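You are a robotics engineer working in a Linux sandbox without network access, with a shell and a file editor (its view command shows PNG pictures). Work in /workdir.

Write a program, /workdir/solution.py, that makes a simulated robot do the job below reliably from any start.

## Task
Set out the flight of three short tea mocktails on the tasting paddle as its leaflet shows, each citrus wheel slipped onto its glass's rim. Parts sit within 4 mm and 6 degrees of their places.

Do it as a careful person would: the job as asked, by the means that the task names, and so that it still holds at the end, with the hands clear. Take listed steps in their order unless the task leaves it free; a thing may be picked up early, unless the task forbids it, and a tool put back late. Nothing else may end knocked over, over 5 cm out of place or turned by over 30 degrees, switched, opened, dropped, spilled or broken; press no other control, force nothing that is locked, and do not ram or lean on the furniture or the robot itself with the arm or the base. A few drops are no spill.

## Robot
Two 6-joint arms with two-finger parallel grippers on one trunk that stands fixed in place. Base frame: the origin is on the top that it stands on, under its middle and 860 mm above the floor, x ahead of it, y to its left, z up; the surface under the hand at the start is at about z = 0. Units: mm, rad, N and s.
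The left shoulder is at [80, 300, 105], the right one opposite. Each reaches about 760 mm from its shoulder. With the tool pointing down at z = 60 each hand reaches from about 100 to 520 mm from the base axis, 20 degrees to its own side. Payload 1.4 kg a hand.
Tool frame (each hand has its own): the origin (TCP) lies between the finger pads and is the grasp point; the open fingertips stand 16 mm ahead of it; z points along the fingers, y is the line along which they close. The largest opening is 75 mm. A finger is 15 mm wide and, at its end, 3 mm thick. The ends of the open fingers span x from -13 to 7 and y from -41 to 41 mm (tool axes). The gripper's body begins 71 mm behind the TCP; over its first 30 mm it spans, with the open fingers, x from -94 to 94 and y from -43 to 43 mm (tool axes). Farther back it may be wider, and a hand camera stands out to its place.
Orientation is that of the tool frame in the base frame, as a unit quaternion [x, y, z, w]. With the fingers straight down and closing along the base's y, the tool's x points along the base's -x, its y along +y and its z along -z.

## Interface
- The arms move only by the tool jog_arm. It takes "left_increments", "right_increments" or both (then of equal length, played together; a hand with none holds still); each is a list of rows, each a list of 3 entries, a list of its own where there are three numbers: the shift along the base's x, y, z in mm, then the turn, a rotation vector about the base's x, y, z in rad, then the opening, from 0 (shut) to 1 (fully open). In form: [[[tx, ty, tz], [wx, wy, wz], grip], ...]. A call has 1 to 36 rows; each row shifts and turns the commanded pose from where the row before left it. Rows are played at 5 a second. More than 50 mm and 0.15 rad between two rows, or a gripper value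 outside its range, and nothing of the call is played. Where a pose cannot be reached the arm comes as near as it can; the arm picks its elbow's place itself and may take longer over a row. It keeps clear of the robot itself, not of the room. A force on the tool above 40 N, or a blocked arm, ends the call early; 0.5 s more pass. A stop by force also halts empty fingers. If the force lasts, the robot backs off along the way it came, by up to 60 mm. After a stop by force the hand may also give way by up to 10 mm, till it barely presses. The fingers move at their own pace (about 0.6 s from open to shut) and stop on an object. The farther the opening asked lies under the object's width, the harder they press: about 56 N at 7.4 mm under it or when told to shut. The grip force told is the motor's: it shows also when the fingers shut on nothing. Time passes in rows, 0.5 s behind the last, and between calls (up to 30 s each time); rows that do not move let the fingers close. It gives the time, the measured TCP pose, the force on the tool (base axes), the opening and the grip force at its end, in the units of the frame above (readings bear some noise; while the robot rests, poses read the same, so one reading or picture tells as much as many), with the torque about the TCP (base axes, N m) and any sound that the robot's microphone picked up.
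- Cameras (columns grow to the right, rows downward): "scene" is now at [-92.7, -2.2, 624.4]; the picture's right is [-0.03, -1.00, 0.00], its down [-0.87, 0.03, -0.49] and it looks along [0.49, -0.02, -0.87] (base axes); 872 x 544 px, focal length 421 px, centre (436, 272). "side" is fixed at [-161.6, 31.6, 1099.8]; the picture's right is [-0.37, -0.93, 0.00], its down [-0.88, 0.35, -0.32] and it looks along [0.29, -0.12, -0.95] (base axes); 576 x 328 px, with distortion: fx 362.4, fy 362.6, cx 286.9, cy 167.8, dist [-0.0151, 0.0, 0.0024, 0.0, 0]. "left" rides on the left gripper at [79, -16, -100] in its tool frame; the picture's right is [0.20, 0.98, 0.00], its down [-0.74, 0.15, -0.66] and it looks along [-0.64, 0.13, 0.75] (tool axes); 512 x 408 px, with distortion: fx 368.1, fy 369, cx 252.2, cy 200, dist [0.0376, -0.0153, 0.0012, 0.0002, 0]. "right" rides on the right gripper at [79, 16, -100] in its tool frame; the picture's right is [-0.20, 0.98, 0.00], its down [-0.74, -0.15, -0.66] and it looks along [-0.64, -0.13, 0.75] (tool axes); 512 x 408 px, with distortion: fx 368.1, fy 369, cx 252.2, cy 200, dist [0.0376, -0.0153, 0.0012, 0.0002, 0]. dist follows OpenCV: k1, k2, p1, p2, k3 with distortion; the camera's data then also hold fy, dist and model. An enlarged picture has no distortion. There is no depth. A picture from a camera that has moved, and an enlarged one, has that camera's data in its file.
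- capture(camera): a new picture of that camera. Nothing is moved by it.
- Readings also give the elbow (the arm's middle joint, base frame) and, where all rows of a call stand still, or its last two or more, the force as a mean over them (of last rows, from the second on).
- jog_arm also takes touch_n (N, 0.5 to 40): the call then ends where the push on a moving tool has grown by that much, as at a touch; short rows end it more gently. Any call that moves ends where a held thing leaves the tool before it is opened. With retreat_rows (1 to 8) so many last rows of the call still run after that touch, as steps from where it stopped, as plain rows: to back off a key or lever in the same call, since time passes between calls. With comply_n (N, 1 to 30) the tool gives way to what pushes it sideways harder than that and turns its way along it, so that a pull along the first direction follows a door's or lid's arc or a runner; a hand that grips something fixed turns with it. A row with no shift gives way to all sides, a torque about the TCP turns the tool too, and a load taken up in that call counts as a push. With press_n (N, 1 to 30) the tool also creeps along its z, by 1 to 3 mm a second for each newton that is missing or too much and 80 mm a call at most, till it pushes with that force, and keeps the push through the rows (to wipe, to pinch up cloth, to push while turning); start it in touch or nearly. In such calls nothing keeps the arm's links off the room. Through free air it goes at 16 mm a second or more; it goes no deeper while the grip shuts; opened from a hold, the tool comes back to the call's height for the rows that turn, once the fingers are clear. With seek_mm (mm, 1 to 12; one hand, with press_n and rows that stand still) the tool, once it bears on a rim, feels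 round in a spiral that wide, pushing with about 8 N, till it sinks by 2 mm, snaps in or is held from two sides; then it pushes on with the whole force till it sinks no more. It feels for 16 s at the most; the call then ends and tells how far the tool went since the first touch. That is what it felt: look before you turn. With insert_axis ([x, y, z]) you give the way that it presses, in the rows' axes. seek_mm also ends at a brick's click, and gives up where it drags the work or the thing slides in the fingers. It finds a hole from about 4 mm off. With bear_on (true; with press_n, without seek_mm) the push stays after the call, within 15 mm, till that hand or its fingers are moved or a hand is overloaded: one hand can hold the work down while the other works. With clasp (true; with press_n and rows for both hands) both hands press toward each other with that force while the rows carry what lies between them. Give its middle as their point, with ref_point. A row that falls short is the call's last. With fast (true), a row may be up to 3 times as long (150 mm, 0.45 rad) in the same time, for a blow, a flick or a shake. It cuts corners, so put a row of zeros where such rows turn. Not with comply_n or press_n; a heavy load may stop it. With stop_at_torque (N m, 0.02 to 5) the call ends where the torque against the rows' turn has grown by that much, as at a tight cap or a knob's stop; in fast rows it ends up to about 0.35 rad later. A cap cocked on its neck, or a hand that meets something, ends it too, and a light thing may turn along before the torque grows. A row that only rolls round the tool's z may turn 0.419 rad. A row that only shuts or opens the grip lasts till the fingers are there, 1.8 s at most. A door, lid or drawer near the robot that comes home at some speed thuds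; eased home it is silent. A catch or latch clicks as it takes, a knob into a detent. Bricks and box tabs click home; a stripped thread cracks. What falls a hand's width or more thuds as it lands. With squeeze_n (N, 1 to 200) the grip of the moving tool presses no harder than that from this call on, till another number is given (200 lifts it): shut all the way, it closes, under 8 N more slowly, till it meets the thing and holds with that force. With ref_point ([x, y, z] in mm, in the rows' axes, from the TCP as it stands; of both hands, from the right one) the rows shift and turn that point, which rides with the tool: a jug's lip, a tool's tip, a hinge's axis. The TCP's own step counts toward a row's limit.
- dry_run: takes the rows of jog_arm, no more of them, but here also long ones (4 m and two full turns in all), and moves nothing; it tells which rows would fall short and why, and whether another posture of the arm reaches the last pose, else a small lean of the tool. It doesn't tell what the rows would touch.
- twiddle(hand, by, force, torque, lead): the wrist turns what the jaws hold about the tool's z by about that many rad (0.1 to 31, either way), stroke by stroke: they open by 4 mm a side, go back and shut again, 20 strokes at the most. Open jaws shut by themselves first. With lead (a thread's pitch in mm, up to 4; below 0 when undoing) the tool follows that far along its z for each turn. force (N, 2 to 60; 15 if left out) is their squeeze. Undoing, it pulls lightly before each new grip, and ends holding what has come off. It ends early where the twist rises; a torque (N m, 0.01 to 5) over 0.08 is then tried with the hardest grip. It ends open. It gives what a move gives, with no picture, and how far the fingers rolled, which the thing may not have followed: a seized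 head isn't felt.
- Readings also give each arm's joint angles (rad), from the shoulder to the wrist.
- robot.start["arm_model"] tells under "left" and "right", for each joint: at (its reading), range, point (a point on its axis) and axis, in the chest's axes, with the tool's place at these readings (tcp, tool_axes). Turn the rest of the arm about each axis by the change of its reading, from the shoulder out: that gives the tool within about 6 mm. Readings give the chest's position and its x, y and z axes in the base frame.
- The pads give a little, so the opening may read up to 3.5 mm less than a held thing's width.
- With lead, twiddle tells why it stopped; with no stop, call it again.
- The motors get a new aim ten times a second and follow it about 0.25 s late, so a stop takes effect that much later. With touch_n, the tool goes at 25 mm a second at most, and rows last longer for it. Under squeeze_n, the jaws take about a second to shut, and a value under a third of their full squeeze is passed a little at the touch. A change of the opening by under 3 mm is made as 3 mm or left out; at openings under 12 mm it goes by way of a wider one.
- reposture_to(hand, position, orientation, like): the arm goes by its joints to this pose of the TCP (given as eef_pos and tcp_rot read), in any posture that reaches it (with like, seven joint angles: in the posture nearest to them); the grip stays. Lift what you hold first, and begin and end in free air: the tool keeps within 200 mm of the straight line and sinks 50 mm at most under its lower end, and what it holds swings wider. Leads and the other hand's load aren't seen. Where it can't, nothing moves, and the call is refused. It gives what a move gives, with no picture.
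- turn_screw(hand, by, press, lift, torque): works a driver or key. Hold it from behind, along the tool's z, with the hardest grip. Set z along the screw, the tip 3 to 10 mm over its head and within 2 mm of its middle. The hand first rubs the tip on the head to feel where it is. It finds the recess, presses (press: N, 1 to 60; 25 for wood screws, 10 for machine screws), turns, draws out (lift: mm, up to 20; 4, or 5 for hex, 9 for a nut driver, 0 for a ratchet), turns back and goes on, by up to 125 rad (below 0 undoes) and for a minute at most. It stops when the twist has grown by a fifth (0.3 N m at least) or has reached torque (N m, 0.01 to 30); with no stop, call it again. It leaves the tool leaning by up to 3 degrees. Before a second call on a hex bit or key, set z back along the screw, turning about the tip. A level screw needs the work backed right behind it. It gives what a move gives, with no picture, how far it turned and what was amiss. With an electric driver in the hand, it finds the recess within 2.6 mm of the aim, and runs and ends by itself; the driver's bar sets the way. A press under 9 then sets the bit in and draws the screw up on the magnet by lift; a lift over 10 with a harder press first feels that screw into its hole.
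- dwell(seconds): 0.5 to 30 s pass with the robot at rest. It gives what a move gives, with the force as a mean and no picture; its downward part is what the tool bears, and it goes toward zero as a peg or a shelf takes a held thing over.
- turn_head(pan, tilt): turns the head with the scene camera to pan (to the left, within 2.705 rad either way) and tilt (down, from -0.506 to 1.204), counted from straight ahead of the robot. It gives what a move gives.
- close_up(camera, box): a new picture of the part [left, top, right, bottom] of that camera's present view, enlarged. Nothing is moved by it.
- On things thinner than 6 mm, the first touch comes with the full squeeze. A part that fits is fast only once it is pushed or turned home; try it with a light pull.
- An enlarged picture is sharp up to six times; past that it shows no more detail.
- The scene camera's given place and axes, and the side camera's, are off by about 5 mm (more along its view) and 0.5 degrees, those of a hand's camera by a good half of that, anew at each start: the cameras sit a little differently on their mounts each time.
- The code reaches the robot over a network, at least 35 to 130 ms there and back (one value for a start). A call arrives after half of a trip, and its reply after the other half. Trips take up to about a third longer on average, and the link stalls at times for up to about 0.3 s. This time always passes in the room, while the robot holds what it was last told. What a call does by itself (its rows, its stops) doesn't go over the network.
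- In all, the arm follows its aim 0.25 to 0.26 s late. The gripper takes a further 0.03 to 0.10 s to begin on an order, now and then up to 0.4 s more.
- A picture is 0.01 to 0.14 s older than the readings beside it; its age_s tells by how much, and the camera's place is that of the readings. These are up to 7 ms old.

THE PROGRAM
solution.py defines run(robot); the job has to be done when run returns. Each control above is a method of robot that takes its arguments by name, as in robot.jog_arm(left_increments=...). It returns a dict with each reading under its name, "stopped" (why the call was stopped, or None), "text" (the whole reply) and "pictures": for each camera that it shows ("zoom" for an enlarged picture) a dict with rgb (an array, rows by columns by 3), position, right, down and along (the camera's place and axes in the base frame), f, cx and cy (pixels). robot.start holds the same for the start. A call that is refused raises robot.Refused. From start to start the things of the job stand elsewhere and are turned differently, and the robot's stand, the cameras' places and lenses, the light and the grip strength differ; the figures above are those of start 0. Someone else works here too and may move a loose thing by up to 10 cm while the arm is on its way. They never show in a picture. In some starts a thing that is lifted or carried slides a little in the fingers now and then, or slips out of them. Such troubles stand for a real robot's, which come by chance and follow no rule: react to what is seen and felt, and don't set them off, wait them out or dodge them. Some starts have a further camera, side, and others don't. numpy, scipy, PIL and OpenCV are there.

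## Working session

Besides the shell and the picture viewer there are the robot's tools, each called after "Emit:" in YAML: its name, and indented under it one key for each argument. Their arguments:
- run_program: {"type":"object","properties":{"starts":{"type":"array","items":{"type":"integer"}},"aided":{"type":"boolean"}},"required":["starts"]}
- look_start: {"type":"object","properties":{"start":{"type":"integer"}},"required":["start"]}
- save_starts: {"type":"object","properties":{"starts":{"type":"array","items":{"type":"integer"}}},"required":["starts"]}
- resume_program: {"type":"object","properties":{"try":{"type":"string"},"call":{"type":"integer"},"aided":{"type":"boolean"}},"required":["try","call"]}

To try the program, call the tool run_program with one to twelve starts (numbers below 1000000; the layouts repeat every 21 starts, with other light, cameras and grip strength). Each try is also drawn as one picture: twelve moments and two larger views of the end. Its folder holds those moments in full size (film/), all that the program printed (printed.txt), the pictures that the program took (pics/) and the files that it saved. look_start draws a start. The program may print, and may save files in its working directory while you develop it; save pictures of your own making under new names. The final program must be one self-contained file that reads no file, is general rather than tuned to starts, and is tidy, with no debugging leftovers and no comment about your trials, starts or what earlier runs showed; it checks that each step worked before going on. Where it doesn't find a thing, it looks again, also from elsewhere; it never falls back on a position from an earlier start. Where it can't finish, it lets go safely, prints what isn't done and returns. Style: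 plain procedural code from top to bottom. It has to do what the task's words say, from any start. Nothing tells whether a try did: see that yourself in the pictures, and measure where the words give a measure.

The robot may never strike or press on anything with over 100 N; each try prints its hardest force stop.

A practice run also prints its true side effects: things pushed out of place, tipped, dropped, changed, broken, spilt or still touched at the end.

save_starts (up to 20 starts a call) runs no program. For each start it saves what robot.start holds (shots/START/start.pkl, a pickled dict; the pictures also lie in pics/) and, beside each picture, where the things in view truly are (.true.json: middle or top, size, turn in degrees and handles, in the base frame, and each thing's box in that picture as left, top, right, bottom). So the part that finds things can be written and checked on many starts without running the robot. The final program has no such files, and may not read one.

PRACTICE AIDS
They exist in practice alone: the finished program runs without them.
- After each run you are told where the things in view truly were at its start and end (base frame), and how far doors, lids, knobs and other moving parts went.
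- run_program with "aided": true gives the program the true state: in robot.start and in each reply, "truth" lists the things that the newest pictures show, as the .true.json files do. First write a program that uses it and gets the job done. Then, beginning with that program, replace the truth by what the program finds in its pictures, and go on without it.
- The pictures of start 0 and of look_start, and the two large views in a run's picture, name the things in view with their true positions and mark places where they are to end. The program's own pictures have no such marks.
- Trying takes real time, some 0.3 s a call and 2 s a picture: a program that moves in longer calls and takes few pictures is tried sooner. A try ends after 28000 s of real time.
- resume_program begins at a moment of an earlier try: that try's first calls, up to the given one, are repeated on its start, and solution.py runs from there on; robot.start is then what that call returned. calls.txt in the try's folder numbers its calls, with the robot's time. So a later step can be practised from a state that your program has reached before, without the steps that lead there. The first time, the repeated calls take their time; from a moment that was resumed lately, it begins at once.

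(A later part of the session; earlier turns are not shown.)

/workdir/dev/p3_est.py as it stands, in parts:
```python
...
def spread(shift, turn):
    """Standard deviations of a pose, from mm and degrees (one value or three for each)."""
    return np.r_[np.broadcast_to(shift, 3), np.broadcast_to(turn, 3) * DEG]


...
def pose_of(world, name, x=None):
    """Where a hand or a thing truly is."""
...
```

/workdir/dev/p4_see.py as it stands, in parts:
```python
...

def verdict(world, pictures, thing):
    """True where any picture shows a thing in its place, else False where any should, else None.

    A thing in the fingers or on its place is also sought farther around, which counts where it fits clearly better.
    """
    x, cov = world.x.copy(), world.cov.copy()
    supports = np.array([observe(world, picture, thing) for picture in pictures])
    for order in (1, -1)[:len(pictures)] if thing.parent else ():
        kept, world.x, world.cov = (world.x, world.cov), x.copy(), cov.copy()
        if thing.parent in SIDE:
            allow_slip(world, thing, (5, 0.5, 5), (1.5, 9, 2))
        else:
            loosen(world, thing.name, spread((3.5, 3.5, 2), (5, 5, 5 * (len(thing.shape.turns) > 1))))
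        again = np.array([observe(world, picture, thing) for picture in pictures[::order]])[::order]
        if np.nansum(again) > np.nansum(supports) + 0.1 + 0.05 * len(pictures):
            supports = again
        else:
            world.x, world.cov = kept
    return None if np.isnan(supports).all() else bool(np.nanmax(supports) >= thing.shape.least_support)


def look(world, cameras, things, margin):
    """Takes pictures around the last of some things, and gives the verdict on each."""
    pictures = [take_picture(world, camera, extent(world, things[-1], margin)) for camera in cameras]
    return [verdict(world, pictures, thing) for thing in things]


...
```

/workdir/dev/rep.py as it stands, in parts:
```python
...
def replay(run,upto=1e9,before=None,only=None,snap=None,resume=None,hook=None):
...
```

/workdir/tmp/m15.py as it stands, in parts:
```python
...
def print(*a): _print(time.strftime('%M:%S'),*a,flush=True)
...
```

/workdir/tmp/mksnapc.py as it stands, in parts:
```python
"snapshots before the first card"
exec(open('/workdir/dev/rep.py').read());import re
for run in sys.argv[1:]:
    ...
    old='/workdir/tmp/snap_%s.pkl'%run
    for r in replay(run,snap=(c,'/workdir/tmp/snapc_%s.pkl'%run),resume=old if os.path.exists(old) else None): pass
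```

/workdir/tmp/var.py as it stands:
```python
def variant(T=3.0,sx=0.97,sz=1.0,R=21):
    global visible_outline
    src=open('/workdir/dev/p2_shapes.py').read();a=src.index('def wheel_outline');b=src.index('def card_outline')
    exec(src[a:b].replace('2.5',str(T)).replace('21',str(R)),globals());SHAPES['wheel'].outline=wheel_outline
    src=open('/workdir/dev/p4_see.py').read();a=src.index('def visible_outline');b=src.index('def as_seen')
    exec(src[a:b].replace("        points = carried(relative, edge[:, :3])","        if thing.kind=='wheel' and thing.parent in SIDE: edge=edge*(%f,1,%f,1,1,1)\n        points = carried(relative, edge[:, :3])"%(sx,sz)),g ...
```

```bash
cd /workdir && sed -n 1,30p dev/p2_shapes.py | head -50; grep -n "SLOT *=" dev/p2_shapes.py; cat dev/off.py; cat > tmp/c4.py <<'E'
"card lean estimates on the paddle, by replay"
exec(open('/workdir/dev/rep.py').read())
mode=sys.argv[1]
src=open('/workdir/dev/p4_see.py').read()
src=src[src.index('def verdict'):src.index('def look')]
if mode!='old':
    src=src.replace("spread((3.5, 3.5, 2), (5, 5, 5 * (len(thing.shape.turns) > 1)))","spread((2.5,0.4,1),(6,0.7,0.7)) if thing.kind=='card' else spread((3.5, 3.5, 2), (5, 5, 5 * (len(thing.shape.turns) > 1)))")
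exec(src)
def hook(w,name,call,a):
    if mode!='old' and name=='put' and a[1]=='card' and a[3]=='paddle':
        a=list(a);a[5]=spread((1.5,0.3,0.3),(4,0.5,0.5))
    return a
for s in sys.argv[2:]:
    out={}
    for r in replay(s,resume='/workdir/tmp/snapc_%s.pkl'%s,hook=hook,only=lambda th,c:th.kind in('card','paddle')):
        if r.thing.kind=='card' and r.thing.parent=='paddle' and r.truth:
            rel=inv(pose_of(r.w,'paddle'))@r.pose
            out.setdefault(r.thing.colour,[]).append('%s%+.1f/%d'%('' if r.ok else '?',np.degrees(np.arcsin(rel[1,2])),r.truth['tilt']))
    print(s,' | '.join(k[0]+' '+' '.join(v) for k,v in out.items()),flush=True)
E
export OMP_NUM_THREADS=1 OPENBLAS_NUM_THREADS=1
R="026_start33 026_start35 026_start40 027_start45 027_start49 028_start52 028_start53 028_start54 028_start55 028_start56 028_start61 028_start63 028_start67"
(timeout 550 python tmp/c4.py old $R > tmp/c4_old.txt 2>&1 &  timeout 550 python tmp/c4.py new $R > tmp/c4_new.txt 2>&1; wait); cat tmp/c4_old.txt; echo; cat tmp/c4_new.txt
```

```text
# ---------------------------------------------------------------- solids

def solid(corners):
    """A convex body: its bounding planes, points spread over its skin, and a sphere around it."""
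    corners = np.array(corners, float)
    hull, middle = ConvexHull(corners), (corners.min(0) + corners.max(0)) / 2
    radius = norm(corners - middle, axis=1).max()
    spacing, points = max(4.0, radius / 6), []
    for a, b, c in corners[hull.simplices]:
        count = int(max(norm(a - b), norm(b - c), norm(c - a)) / spacing) + 1
        i, j = np.array([(i, j) for i in range(count + 1) for j in range(count + 1 - i)]).T / count
        points.append(a + np.outer(i, b - a) + np.outer(j, c - a))
    points = np.vstack(points)
    skin = np.vstack([corners, corners.mean(0), points[np.unique(np.round(points / spacing), axis=0, return_index=True)[1]]])
    return Record(planes=np.unique(hull.equations.round(4), axis=0), skin=skin, middle=middle, radius=radius)


def box(xs, ys, zs):
    return solid([(x, y, z) for x in xs for y in ys for z in zs])


def ring(radius, z, count):
    angles = (np.arange(count) + 0.5) * 2 * np.pi / count
    return np.c_[radius * np.cos(angles), radius * np.sin(angles), np.full(count, float(z))]


def drum(profile, pose=np.eye(4)):
    return solid(carried(pose, np.vstack([ring(radius, z, 16) for radius, z in profile])))


87:SLOT = Record(y=-63.9, half_length=28.8, half_width=1.3, floor=8.0)
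"offline helpers: exec the program parts into this namespace"
import glob,json,pickle,os,sys,time
for _f in sorted(glob.glob('/workdir/dev/p[0-9]_*.py')): exec(compile(open(_f).read(),_f,'exec'))
np.set_printoptions(suppress=True,linewidth=220,precision=2)
def load(f):
    c=json.load(open(f[:-4]+'.json')); c['rgb']=cv2.imread(f)[:,:,::-1].copy()
    if 'dist' in c:
        K=np.array([[c['f'],0,c['cx']-.5],[0,c['fy'],c['cy']-.5],[0,0,1]]);K2=K.copy();K2[1,1]=c['f']
        c['rgb']=cv2.undistort(c['rgb'],K,np.array(c['dist']),None,K2)
    return c
def calls(run):
    L=pickle.load(open(run+'/log.pkl','rb'));fs=[f for f in sorted(glob.glob(run+'/pics/*.png'),key=lambda f:int(os.path.basename(f).split('_')[0])) if '/000_' not in f];k=0;out=[]
    for i,(n,a,r) in enumerate(L):
        f=None
        if i and r.get('pictures'): f=fs[k];k+=1
        out.append((n,a,r,f))
    for cam in out[0][2]['pictures']: out[0][2]['pictures'][cam]['rgb']=np.zeros((544,872,3) if cam=='scene' else (408,512,3),'u1')
    return out
def kind_of(name): return name.split()[-1]
def true_pose(t):
    k=kind_of(t['name']);T=frame(t['centre'],t['yaw']*DEG*UP)
    return T@frame({'paddle':(-30,0,-9),'flask':(0,0,-48.5),'glass':(0,0,-45),'card':(0,0,-20),'wheel':(0,0,-0.3)}.get(k,(0,0,0)))
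def overlay(pic,edge,rel,im=None,col=(0,255,0),s=1):
    im=cv2.resize(pic.rgb,None,fx=s,fy=s,interpolation=cv2.INTER_CUBIC) if im is None else im
    for u in project(pic,carried(rel,edge[:,:3]))*s-.5: cv2.circle(im,(int(u[0]*16),int(u[1]*16)),13,col,-1,16,4)
    return im
def save(f,im): cv2.imwrite(f,np.ascontiguousarray(im[:,:,::-1]))
def tile(ims,cols,w=None):
    if w: ims=[cv2.resize(i,(w,i.shape[0]*w//i.shape[1]),interpolation=cv2.INTER_AREA) for i in ims]
    h=max(i.shape[0] for i in ims);W=max(i.shape[1] for i in ims);ims=[cv2.copyMakeBorder(i,0,h-i.shape[0],0,W-i.shape[1],0) for i in ims]
    while len(ims)%cols: ims.append(ims[0]*0)
    return np.vstack([np.hstack(ims[i:i+cols]) for i in range(0,len(ims),cols)])
class Replayer:
    "stands in for the robot in new_world"
    def __init__(s,start,scene=None): s.start=start;s.scene=scene or start
    def turn_head(s,**k): pass
    def capture(s,**k): return s.scene
def truth_pose(t):
    P=true_pose(t);return frame(P[:3,3]) if kind_of(t['name']) in('glass','ball','flask') else P
def match_truth(w,T):
    "name of the program's thing -> truth entry"
    out={};left=[t for t in T if kind_of(t['name']) in SHAPES]
    for th in w.things.values():
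        c=[t for t in left if kind_of(t['name'])==th.kind and (th.kind not in('flask','wheel','card') or t['name'].startswith(th.colour))]
        if c: out[th.name]=c[0];left=[t for t in left if t is not c[0]]
    return out
def shot_truth(s):
    T=[]
    for f in sorted(glob.glob(f'/workdir/shots/{s}/pics/*.true.json')):
        for t in json.load(open(f))['things']:
            if not any(t['name']==u['name'] and t['centre']==u['centre'] for u in T): T.append(t)
    return T
026_start33 g +0.8/0 +0.9/0 | r +0.8/0 +1.0/0 | y -4.9/5 -5.1/5 -5.1/5 -5.1/5 +0.2/0 +0.2/0
026_start35 r -4.9/6 -4.8/6 -5.2/6 -5.3/6 +0.6/4 +1.0/4 | y -4.0/4 -4.2/4 -4.3/4 -4.3/4 -0.7/0 -0.7/0 | g -0.1/0 -0.1/0
026_start40 g -2.0/5 -2.4/5 -2.5/5 -2.7/5 -0.3/0 -0.2/0 | r +0.2/0 +0.2/0 | y -0.3/0 -0.2/0
027_start45 r +0.4/0 +0.5/0 +0.6/0 | g +0.7/0 +0.7/0 +0.7/0 | y -3.3/4 -3.3/4 -3.3/4
027_start49 g +0.0/0 +0.0/0 | r -1.1/0 -1.1/0 | y -3.0/3 -3.0/3
028_start52 r +0.2/0 +0.3/0 | g -2.8/4 -2.8/4 | y +0.8/0 +0.8/0
028_start53 r -0.6/0 -0.6/0 | g +0.4/0 +0.3/0 | y -10.3/5 -4.6/5 -4.6/5 -4.7/5 -0.3/0 -0.6/0
028_start54 g +5.4/5
028_start55 r -0.7/0 -0.7/0 | g -3.5/0 -3.5/0 | y -1.7/0 -1.7/0
028_start56 r -4.6/7 -2.8/7 -4.2/7 -4.2/7 -2.9/6 -3.5/7 | y -4.6/5 -4.9/5 -5.0/5 -5.0/5 -0.3/0 -0.3/0 | g -0.5/0 -0.5/0
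028_start61 g -9.2/0 -9.3/0 -9.4/0 -9.3/0 -0.6/0 -0.5/0 | r +0.7/0 +0.9/0 | y +0.8/0 +1.0/0
028_start63 r -0.8/0 -0.8/0 | g +0.1/0 +0.4/0 | y +0.8/0 +0.9/0
028_start67 g -3.2/4 -3.2/4 | r -0.0/0 -0.1/0 | y +0.3/0 +0.4/0

026_start33 g +0.6/0 +0.5/0 | r -0.0/0 -0.1/0 | y -4.5/5 -4.7/5 -4.8/5 -4.8/5 +0.1/0 +0.1/0
026_start35 r -5.1/6 -5.1/6 -5.1/6 -5.1/6 -1.2/4 -1.2/4 | y +1.9/4 +2.6/4 -3.4/4 -3.5/4 +0.2/0 +0.3/0 | g -0.2/0 +0.9/0
026_start40 g -5.5/5 -5.6/5 -5.6/5 -5.6/5 -0.3/0 -0.3/0 | r +0.0/0 +0.0/0 | y +0.1/0 +0.1/0
027_start45 r -0.5/0 -0.4/0 -0.4/0 | g +0.0/0 +0.0/0 +0.0/0 | y -3.8/4 -3.8/4 -3.8/4
027_start49 g -0.1/0 -0.1/0 | r -0.5/0 -0.5/0 | y -2.1/3 -2.1/3
028_start52 r -0.3/0 -0.2/0 | g -3.3/4 -3.3/4 | y +0.1/0 +0.1/0
028_start53 r -0.3/0 -0.3/0 | g +0.4/0 +0.3/0 | y -1.7/5 -4.0/5 -4.4/5 -4.6/5 +2.0/0 -0.8/0
028_start54 g +5.0/5
028_start55 r -0.3/0 -0.3/0 | g -1.3/0 -1.2/0 | y +0.5/0 +0.4/0
028_start56 r -4.2/7 -7.5/7 -7.2/7 -7.1/7 -4.8/6 -4.9/7 | y -4.6/5 -4.9/5 -5.0/5 -5.0/5 -0.2/0 -0.2/0 | g -0.4/0 -0.4/0
028_start61 g +0.2/0 +0.2/0 +0.1/0 -0.1/0 +1.1/0 +1.0/0 | r +0.3/0 +0.2/0 | y +0.9/0 +0.8/0
028_start63 r -0.1/0 -0.1/0 | g +0.4/0 +0.3/0 | y +1.2/0 +1.3/0
028_start67 g -3.2/4 -3.3/4 | r -0.1/0 -0.1/0 | y +0.2/0 +0.2/0
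```

```bash
cd /workdir && cat dev/ed.py && cat > tmp/e29.py <<'E'
from ed import *
E
sed -n 1,200p dev/p6_find.py
```

```text
import glob
def sub(a,b,count=1):
    hits=[f for f in glob.glob('/workdir/dev/p[0-9]_*.py') if a in open(f).read()]
    assert len(hits)==1,(hits,a);s=open(hits[0]).read();assert count==0 or s.count(a)==count,(s.count(a),a);open(hits[0],'w').write(s.replace(a,b))
def between(a,b,new):
    "replace from a up to (not including) b; b=None: to the end of the file"
    hits=[f for f in glob.glob('/workdir/dev/p[0-9]_*.py') if a in open(f).read()]
    assert len(hits)==1,(hits,a);s=open(hits[0]).read();i=s.index(a);j=len(s) if b is None else s.index(b,i+1);open(hits[0],'w').write(s[:i]+new+s[j:])
# ---------------------------------------------------------------- finding things

# Least and most hue (degrees), saturation and brightness.
COLOURS = {"red": ((-25, 0.4, 0.1), (14, 1, 1)), "orange": ((19, 0.5, 0.3), (39, 1, 1)),
           "yellow": ((31, 0.5, 0.2), (58, 1, 1)), "lemon": ((41, 0.45, 0.2), (64, 1, 1)),
           "green": ((60, 0.25, 0.1), (160, 1, 1)), "lime": ((67, 0.3, 0.1), (160, 1, 1)),
           "white": ((-60, 0, 0.4), (300, 0.24, 1)), "black": ((-60, 0, 0), (300, 0.45, 0.42))}
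TABLE_LOW, TABLE_HIGH = (0, -620), (540, 620)


def colour_mask(picture, colour):
    hsv = cv2.cvtColor(cv2.blur(picture.rgb.astype(np.float32) / 255, (3, 3)), cv2.COLOR_RGB2HSV)
    hsv[..., 0] = (hsv[..., 0] + 60) % 360 - 60
    return cv2.inRange(hsv, *np.array(COLOURS[colour], float)).astype(np.float32) / 255


def has_colour(world, picture, thing):
    """Whether a picture shows a thing's colour where the thing is thought to be."""
    pixels = project(picture, carried(as_seen(world, picture.camera, thing.name)[0], thing.shape.patch))
    return sample(colour_mask(picture, thing.colour), pixels[None]).mean() > 0.3


def likeness(picture, thing, mask, relative, guesses, blur):
    """How well a picture shows a thing's outline and colour, for each of many changes of its pose."""
    tint, scores = np.ones(len(guesses)), np.zeros(len(guesses))
    if thing.colour:
        tint = sample(mask, moved_pixels(picture, thing.shape.patch, relative, guesses)).mean(1)
    if tint.max() > 0.4:
        edge = thing.shape.outline(inv(relative)[:3, 3])
        edge = edge[::len(edge) // 100 + 1]
        roundness = 1 - np.square(doubled(drawn(picture, edge, relative)[1]).mean(0)).sum()
        scores[tint > 0.4] = edge_scores(picture, edge, relative, guesses[tint > 0.4], blur) * np.sqrt(abs(roundness))
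    return scores * np.sqrt(tint)


def likely_poses(world, picture, thing, rests, least_score):
    """The few poses at which a picture looks most like a thing that rests in one of these ways, each with its score."""
    back, mask = inv(camera_pose(world, picture.camera)), thing.colour and colour_mask(picture, thing.colour)
    step = 6.0 if thing.kind in ("paddle", "tray") else 3.0
    places = np.mgrid[TABLE_LOW[0]:TABLE_HIGH[0]:step, TABLE_LOW[1]:TABLE_HIGH[1]:step, 0:1].reshape(3, -1).T
    pixels = project(picture, carried(back, places + rests[0][2, 3] * UP))
    places = places[(pixels > 0).all(1) & (pixels < picture.size).all(1)]
    cells, scores = places[:, :2] // (inv(back)[2, 3] * step / 15) @ (1, 100), np.zeros((len(places), len(rests)))
    for cell in np.unique(cells):
        middle = places[cells == cell].mean(0)
        for k, rest in enumerate(rests):
            relative = back @ frame(middle) @ rest
            shifts = np.pad((places[cells == cell] - middle) @ rest[:3, :3], ((0, 0), (0, 3)))
            scores[cells == cell, k] = likeness(picture, thing, mask, relative, shifts, 0.45 * step * picture.f / relative[2, 3])
    best, found = scores.max(1), []
    while len(found) < 8 and best.max(initial=0) > least_score:
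        index = best.argmax()
        found.append((best[index], frame(places[index]) @ rests[scores[index].argmax()]))
        best[norm(places - places[index], axis=1) < 5 * step] = 0
    return found


def level_axes(pose):
    """The table's axes in the frame of a thing with this pose."""
    return frame(turn=-turn_of(pose))


def find_resting(world, pictures, thing, rests, play, least_score):
    """Searches pictures for a thing that rests in one of these ways, give or take so many mm and degrees."""
    others = [other for other in known_things(world) if other.parent not in SIDE]
    taken = packed([(pose_of(world, other.name), body) for other in others for body in other.shape.solids]
                   + FIXTURES[:3] + [(foot, ARM_FOOT) for foot in FEET.values()])
    found = []
    for picture in pictures:
        eye, bodies = camera_pose(world, picture.camera)[:3, 3], covers(world, picture.camera, thing)
        for score, pose in likely_poses(world, picture, thing, rests, least_score):
            covered = hidden(carried(pose, thing.shape.outline(carried(inv(pose), eye))[:, :3]), eye, bodies).mean()
            score -= 0.1 * sum(norm(pose[:3, 3] - place) < 12 for place in thing.refuted)
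            if covered < 0.6 and -6 < gaps([(pose, body) for body in thing.shape.solids], taken).min() < 10:
                found.append((score, pose, picture))
    for score, pose, picture in sorted(found, key=lambda entry: -entry[0]):
        thing.stand = thing.shape.stand
        put(world, thing, None, pose, spread(0, 0))
        loosen(world, thing.name, spread((50, 50, play), (play, play, 20)), level_axes(pose))
        seen_within = pose_cov(spread((4, 4, 1e3), (1e3, 1e3, 4)), level_axes(pose))
        update(world, as_seen(world, picture.camera, thing.name)[1], inv(seen_within), np.zeros(6))
        if score > least_score - 0.1 and verdict(world, [picture], thing) and (not thing.colour or has_colour(world, picture, thing)):
            return
    thing.lost = True


FLASK_ON_SIDE = [frame(19 * UP, heading * DEG * UP) @ frame((-35, 0, 0), (0, 90 * DEG, 0)) for heading in range(0, 360, 8)]


def find(world, pictures, thing):
    """Notes where pictures show a lost thing; a flask that was dropped may be on its side or on the paddle."""
    upright = [frame(thing.shape.height * UP, turn * UP) for turn in thing.shape.turns]
    find_resting(world, pictures, thing, upright, 0.015, thing.shape.least_score)
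    if thing.lost and thing.dropped and thing.kind == "flask":
        rests = [frame(height * UP) @ rest for height in (0, PADDLE_TOP) for rest in upright + FLASK_ON_SIDE]
        find_resting(world, pictures, thing, rests, 2.0, 0.21)


def lost_things(world):
    return [thing for thing in world.things.values() if thing.lost]


def lose(world, thing, why):
    """Notes that a thing is not where it was thought to be, and gives the trouble to raise."""
    thing.refuted.append(pose_of(world, thing.name)[:3, 3])
    thing.parent, thing.lost = None, True
    return Trouble(f"the {thing.name} {why}")


TABLE_POINTS = np.mgrid[35:490:30, -570:571:30, 15:16].reshape(3, -1).T


def in_sight(lens, pose, bodies):
    """Which of the table's points a camera with this pose has plainly in view."""
    points = carried(inv(pose), TABLE_POINTS)
    seen = (points[:, 2] > 0) & (abs(project(lens, points) / lens.size - 0.5) < 0.44).all(1)
    seen[seen] = ~hidden(TABLE_POINTS[seen], pose[:3, 3], bodies, 6.0)
    return seen


def survey(world):
    """Looks over the table from above with the arms swung back and, while anything is lost, swung forward.

    Gives the points of the table that stayed unseen.
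    """
    unseen, empty = np.ones(len(TABLE_POINTS), bool), [hand for hand in SIDE if not held_by(world, hand)]
    for swing in (PARK_SWING, 0.0):
        for hand in SIDE:
            park(world, hand, swing)
        for hand in empty:
            follow(world, hand, [np.r_[swing * SIDE[hand], 0.3, 0.75, 1.45, 0, 0]], 28.0)
        pictures = [take_picture(world, "scene", [(x, y, z) for x in (10, 490) for y in ys for z in (0, 90)])
                    for ys in ((-230, 230), (-600, -150), (150, 600))]
        for thing in known_things(world) if swing else []:
            if thing.parent is None and verdict(world, pictures, thing) is False:
                thing.lost = True
        for thing in lost_things(world):
            find(world, pictures, thing)
        unseen &= ~in_sight(world.cameras["scene"], camera_pose(world, "scene"), covers(world, "scene", world.things["paddle"]))
        for hand in empty:
            follow(world, hand, [parked(hand, swing)], 28.0)
        if not lost_things(world):
            break
    return unseen


def lookout(world, hand, unseen):
    """The joint readings at which a hand's camera has most of these points of the table near and in view."""
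    model, lens, best = surroundings(world, hand), world.cameras[hand], Record(hand=hand, seen=unseen & False)
    others = thing_bodies(world, known_things(world)) + robot_bodies(world, OTHER[hand]) + FIXTURES[1:3]
    for attempt in range(5000):
        if attempt > 3000 and best.seen.any():
            joints = world.random.normal(best.joints, world.random.uniform(0.02, 0.2))
        else:
            joints = world.random.uniform((-2.3, -0.9, 0.8, 0.5, -0.9, -2.0), (2.3, 0.8, 2.1, 1.5, 0.9, 2.0))
        tool = tool_at(model, joints)
        camera = tool @ lens.mount
        if joint_room(joints) < 0.04 or not (165 < tool[2, 3] < 330 and camera[2, 3] > 200 and tool[2, 2] < -0.6):
            continue
        seen = unseen & (norm((TABLE_POINTS - camera[:3, 3])[:, :2], axis=1) < 1.3 * camera[2, 3]) & in_sight(lens, camera, [])
        if seen.sum() > best.seen.sum():
            own = arm_bodies(model.foot, joints + model.errors) + hand_bodies(hand, tool, FULL_OPENING, False)
            seen &= in_sight(lens, camera, own)
        if seen.sum() > best.seen.sum():
            seen &= in_sight(lens, camera, others)
        if seen.sum() > best.seen.sum() and arm_gaps(model, joints, FULL_OPENING).min() > 25:
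            best.joints, best.seen = joints, seen
    return best


def search(world, unseen):
    """Looks for what is still lost with the hands' cameras, first at the points of the table that stayed unseen."""
    for _ in range(12):
        if not lost_things(world) or any(held_by(world, hand) for hand in SIDE):
            break
        view = max([lookout(world, hand, unseen) for hand in SIDE], key=lambda view: view.seen.sum())
        if not view.seen.any():
            unseen = np.ones(len(unseen), bool)
            continue
        park(world, OTHER[view.hand])
        open_to(world, view.hand, FULL_OPENING)
        travel(world, view.hand, view.joints)
        picture, unseen = take_picture(world, view.hand), unseen & ~view.seen
        for thing in lost_things(world):
            find(world, [picture], thing)
    for thing in lost_things(world):
        thing.sought = True
```

```bash
cd /workdir && cat dev/p1_base.py | sed -n 1,45p; cat dev/dbg.py dev/build.sh; cat dev/mock.py
```

```text
"""Sets out the flight of three tea mocktails on the tasting paddle, in the leaflet's order.

The outline of every part is known. Outlines are fitted to enlarged pictures, and each fit
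updates one common estimate of where the parts, the cameras and the soft arms truly are.
Each part is taken with a grasp that keeps clear of its neighbours, lined up over its place
by sight, lowered, let go and looked at again. Units are mm, rad and N.
"""
from contextlib import suppress
from types import SimpleNamespace as Record

import cv2
import numpy as np
from numpy.linalg import inv, norm
from scipy.interpolate import CubicSpline
from scipy.spatial import ConvexHull
from scipy.spatial.transform import Rotation

DEG = np.pi / 180
UP = np.array([0.0, 0.0, 1.0])
SIDE = {"left": 1, "right": -1}
OTHER = {"left": "right", "right": "left"}


class Trouble(Exception):
    """A step did not go as it should."""


# ---------------------------------------------------------------- frames

def frame(shift=(0, 0, 0), turn=(0, 0, 0)):
    pose = np.eye(4)
    pose[:3, :3] = cv2.Rodrigues(np.array(turn, float))[0]
    pose[:3, 3] = shift
    return pose


def nudge(six):
    return frame(six[:3], six[3:])


def turn_of(pose):
    return Rotation.from_matrix(pose[:3, :3]).as_rotvec()


def six_of(pose):

# ---- dev hooks
np.set_printoptions(suppress=True,linewidth=220,precision=1)
_MID={'paddle':(30,0,9),'flask':(0,0,48.5),'glass':(0,0,45),'card':(0,0,20)};TIME_LIMIT=2600
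_FITS=[];_last=[None];_O={n:globals()[n] for n in 'fit_outline observe glide travel shut take_picture take set_down sits_right find open_to jog survey calibrate'.split()}
def _truth(world,thing,T):
    c=carried(pose_of(world,thing.name),_MID.get(thing.kind,(0,0,0)))
    T=[t for t in T or [] if t['name'].split()[-1]==thing.kind and (thing.kind not in('flask','wheel','card') or t['name'].startswith(thing.colour))]
    if not T: return ''
    t=min(T,key=lambda t:norm(c-t['centre']));return 'err %s tilt %s/%.1f'%(c-t['centre'],t['tilt'],lean_of(pose_of(world,thing.name))/DEG)
def fit_outline(*a):
    _last[0]=_O['fit_outline'](*a);return _last[0]
def take_picture(*a):
    p=_O['take_picture'](*a);p.call=len(_LG.L)-1;p.truth=_LG.L[-1][2].get('truth');return p
_V=Record(n=0,x=None,sup=[]);_O['verdict']=verdict
def observe(world,picture,thing):
    r0=inv(camera_pose(world,picture.camera))@pose_of(world,thing.name);sup=_O['observe'](world,picture,thing);f=_last[0];ok=None if np.isnan(sup) else bool(sup>=thing.shape.least_support)
    _V.sup.append(sup)
    if len(_V.sup)<=_V.n:
        _V.x=world.x.copy()
        if f is not None:
            _FITS.append((picture.call,thing.name,ok,project(picture,carried(r0@nudge(f.change),f.edge[:,:3])).astype('f4')))
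            print('   ',picture.camera[0],thing.name,{True:'',False:'NO',None:'NO?'}[ok],'%.2f/%d'%(f.support,f.count),f.change/spread(1,1),_truth(world,thing,picture.truth))
    return sup
def verdict(world,pictures,thing):
    _V.n=len(pictures);_V.sup=[];r=_O['verdict'](world,pictures,thing)
    if not np.array_equal(world.x,_V.x): print('    WIDE',thing.name,r,' '.join('%.2f'%v for v in _V.sup),(world.x-_V.x)[world.blocks[thing.name]]/spread(1,1),_truth(world,thing,pictures[-1].truth))
    return r
def glide(world,*a,**k):
    n=len(_LG.L);r=_O['glide'](world,*a,**k);print('  glide %.1f %.1f in %d'%(*r,len(_LG.L)-n));return r
def travel(world,hand,goal):
    _O['travel'](world,hand,goal);print('  travel',hand,pose_of(world,hand)[:3,3],'miss',pose_of(world,hand)[:3,3]-tool_at(arm_model(world,hand),goal)[:3,3])
def shut(world,hand,squeeze):
    _O['shut'](world,hand,squeeze);print('  shut',world.arms[hand].width,_LG.L[-1][2][hand+'_grasp_force'])
def open_to(world,hand,width):
    for t in held_by(world,hand):
        if getattr(t,'aim',None): print('  release',t.name,six_of(inv(target_of(world,t.aim))@pose_of(world,t.name))/spread(1,1),'grip',carried(grip_on(world,t),FINGERTIP))
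    _O['open_to'](world,hand,width)
def take(world,thing,plan):
    print('==',thing.name,thing.column,plan.hand,round(plan.cost,1),'tilt',round(np.arccos(-(plan.turn @ plan.grip)[2, 2]) / DEG),'t',_LG.L[-1][2].get('t'));_O['take'](world,thing,plan)
def set_down(world,thing,place):
    thing.aim=place;_O['set_down'](world,thing,place)
def sits_right(world,thing,place,*a):
    r=_O["sits_right"](world,thing,place,*a);off=inv(pose_of(world,place.on)@place.pose)@pose_of(world,thing.name)
    if off[0,0]<0: off=off@HALF_TURNS[1]
    print('  sits',thing.name,r,six_of(off)/spread(1,1));return r
def find(world,pictures,thing):
    _O['find'](world,pictures,thing);print('  find',thing.name,'LOST' if thing.lost else pose_of(world,thing.name)[:2,3])
def survey(world):
    print('  survey',[t.name for t in lost_things(world)][:4]);return _O['survey'](world)
def jog(world,*a,**k):
    _O['jog'](world,*a,**k);r=_LG.L[-1][2]
    if r.get('t',0)>TIME_LIMIT: raise RuntimeError('dev time limit')
    for key in r:
        if 'sound' in key or 'heard' in key: print('  SOUND',key,r[key])
# event log for offline replay of the estimator
_EV=[];_DEPTH=[0]
def _event(name,pack):
    f=globals()[name]
    def g(world,*a,**k):
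        if not _DEPTH[0]: _EV.append((name,len(_LG.L)-1,pack(world,*a,**k)))
        _DEPTH[0]+=1
        try: return f(world,*a,**k)
        finally: _DEPTH[0]-=1
    globals()[name]=g
_gone=lambda w:[t.name for t in lost_things(w)]
_event('note_readings',lambda w,r:None)
_event('put',lambda w,t,par,pose,dev:(t.name,t.kind,bool(t.stand),par,pose.copy(),np.array(dev)))
_event('loosen',lambda w,n,dev,about=np.eye(4):(n,np.array(dev),about.copy()))
_event('update',lambda w,*a:a)
_event('observe',lambda w,p,t:(p.camera,p.call,t.name,w.cameras['scene'].mount,_gone(w)))
_event('verdict',lambda w,ps,t:([(p.camera,p.call) for p in ps],None,t.name,w.cameras['scene'].mount,_gone(w)))
_event('observe_fingers',lambda w,p:(p.camera,p.call))
#!/bin/bash
# build.sh [extra python line]: dev build of solution.py
cd /workdir; cat dev/p[0-9]_*.py dev/dbg.py > solution.py; echo "$1" >> solution.py; cat dev/logw.py >> solution.py; python3 -m py_compile solution.py && echo built
"mock.py [-m] starts...: kinematic dry run of the whole job (no vision), to test the planner. -m: things displaced by up to 10 cm"
exec(open('/workdir/dev/off.py').read())
import traceback
class Mock(Replayer):
    def __init__(s,start):
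        s.start=s.scene=start;s.q={h:read_joints(h,start) for h in SIDE};s.cmd={h:forward(FEET[h],s.q[h]) for h in SIDE};s.w={h:75. for h in SIDE};s.rows=0;s.calls=0;s.hold=0
    def reply(s):
        r={'stopped':None}
        for h in SIDE:
            a,b,c,d,e,f=s.q[h];sg=SIDE[h]
            r[h+'_joint angles']=[-sg*a,b,0,c,d,np.pi/2-sg*e,-sg*f];r[h+'_eef_pos']=s.cmd[h][:3,3].copy();r[h+'_width']=s.w[h];r[h+'_grasp_force']=10
        return r
    def jog_arm(s,**k):
        s.calls+=1
        for h in SIDE:
            for t,w,g in k.get(h+'_increments',[]):
                assert norm(t)<50 and norm(w)<.15
                s.cmd[h]=frame(s.cmd[h][:3,3]+t,w)@frame(turn=turn_of(s.cmd[h]));s.q[h]=inverse(FEET[h],s.cmd[h]);s.w[h]=75*g if g else s.hold-1;s.rows+=1
                if joint_room(s.q[h])<-0.003: out.append('LIMIT%.2f'%joint_room(s.q[h]))
        return s.reply()
def find(w,pics,th):
    th.stand=th.shape.stand
    if hasattr(th,'pose'): put(w,th,None,th.pose,spread(.1,.1));return
    t=match_truth(w,shot_truth(S)).get(th.name)
    if t is None:
        if th.kind=='ball': put(w,th,None,frame((100,430,15)),spread(.1,.1))
        return
    P=truth_pose(t)
    if MOVE and th.kind in('flask','glass','ball'):
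        T=shot_truth(S);others=[b for o in known_things(w) for b in thing_bodies(w,[o])]+[(truth_pose(u),b) for u in T if u is not t and u['centre']!=t['centre'] and kind_of(u['name']) in SHAPES for b in SHAPES[kind_of(u['name'])].solids+SHAPES[kind_of(u['name'])].stand]+FIXTURES[1:]+[(f,PLATE_ROOM) for f in FEET.values()]
        if RNG.random()<.4:
          for _ in range(30):
            a=RNG.uniform(0,7);Q=frame(RNG.uniform(50,100)*np.array([np.cos(a),np.sin(a),0]))@P
            if gaps([(Q,b) for b in th.shape.solids],packed(others)).min()>15 and Q[0,3]>30: P=Q;break
    put(w,th,None,P,spread(.1,.1))
def take_picture(*a): return None
def verdict(*a,**k): return True
def observe_fingers(*a): return True
def search(w,u):
    for t in lost_things(w): t.sought=True
_take=take;_travel=travel;_nw=new_world;_bs=best_setting;_sd=set_down;out=[]
def new_world(r):
    global W;W=_nw(r);return W
def take(w,t,plan):
    w.robot.hold=HANDLING[t.kind].width;out.append('%s%d%s%d/%.0f'%(t.kind[0],t.column,plan.hand[0].upper(),round(np.arccos(-(plan.turn @ plan.grip)[2, 2]) / DEG),plan.cost));return _take(w,t,plan)
def set_down(w,t,p):
    _sd(w,t,p)
    if p.on is None: out.append('RELAY')
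    elif t.kind=='card': out[-1]+='l%.0f'%(lean_of(t.pose)/DEG)+'F'*int(t.pose[0,0]<0)
def travel(w,h,g):
    global LAST;LAST=(h,g);t=time.time();r=_travel(w,h,g)
    if time.time()-t>4: out.append('(%.0fs)'%(time.time()-t))
    return r
_print=print
def print(*a):
    if 'is set out' not in a[0]: out.append('{%s}'%a[0])
if __name__=='__main__':
  MOVE='-m' in sys.argv
  for S in [int(a) for a in sys.argv[1:] if a[0]!='-']:
    RNG=np.random.default_rng(S);S%=21
    out.clear();t0=time.time();R=Mock(pickle.load(open(f'/workdir/shots/{S}/start.pkl','rb')))
    try: run(R)
    except Exception as e:
        out.append('!! '+traceback.format_exc()[-700:])
    _print(S,' '.join(out)[:900],'%.0fs'%(time.time()-t0),R.calls,flush=True)
```

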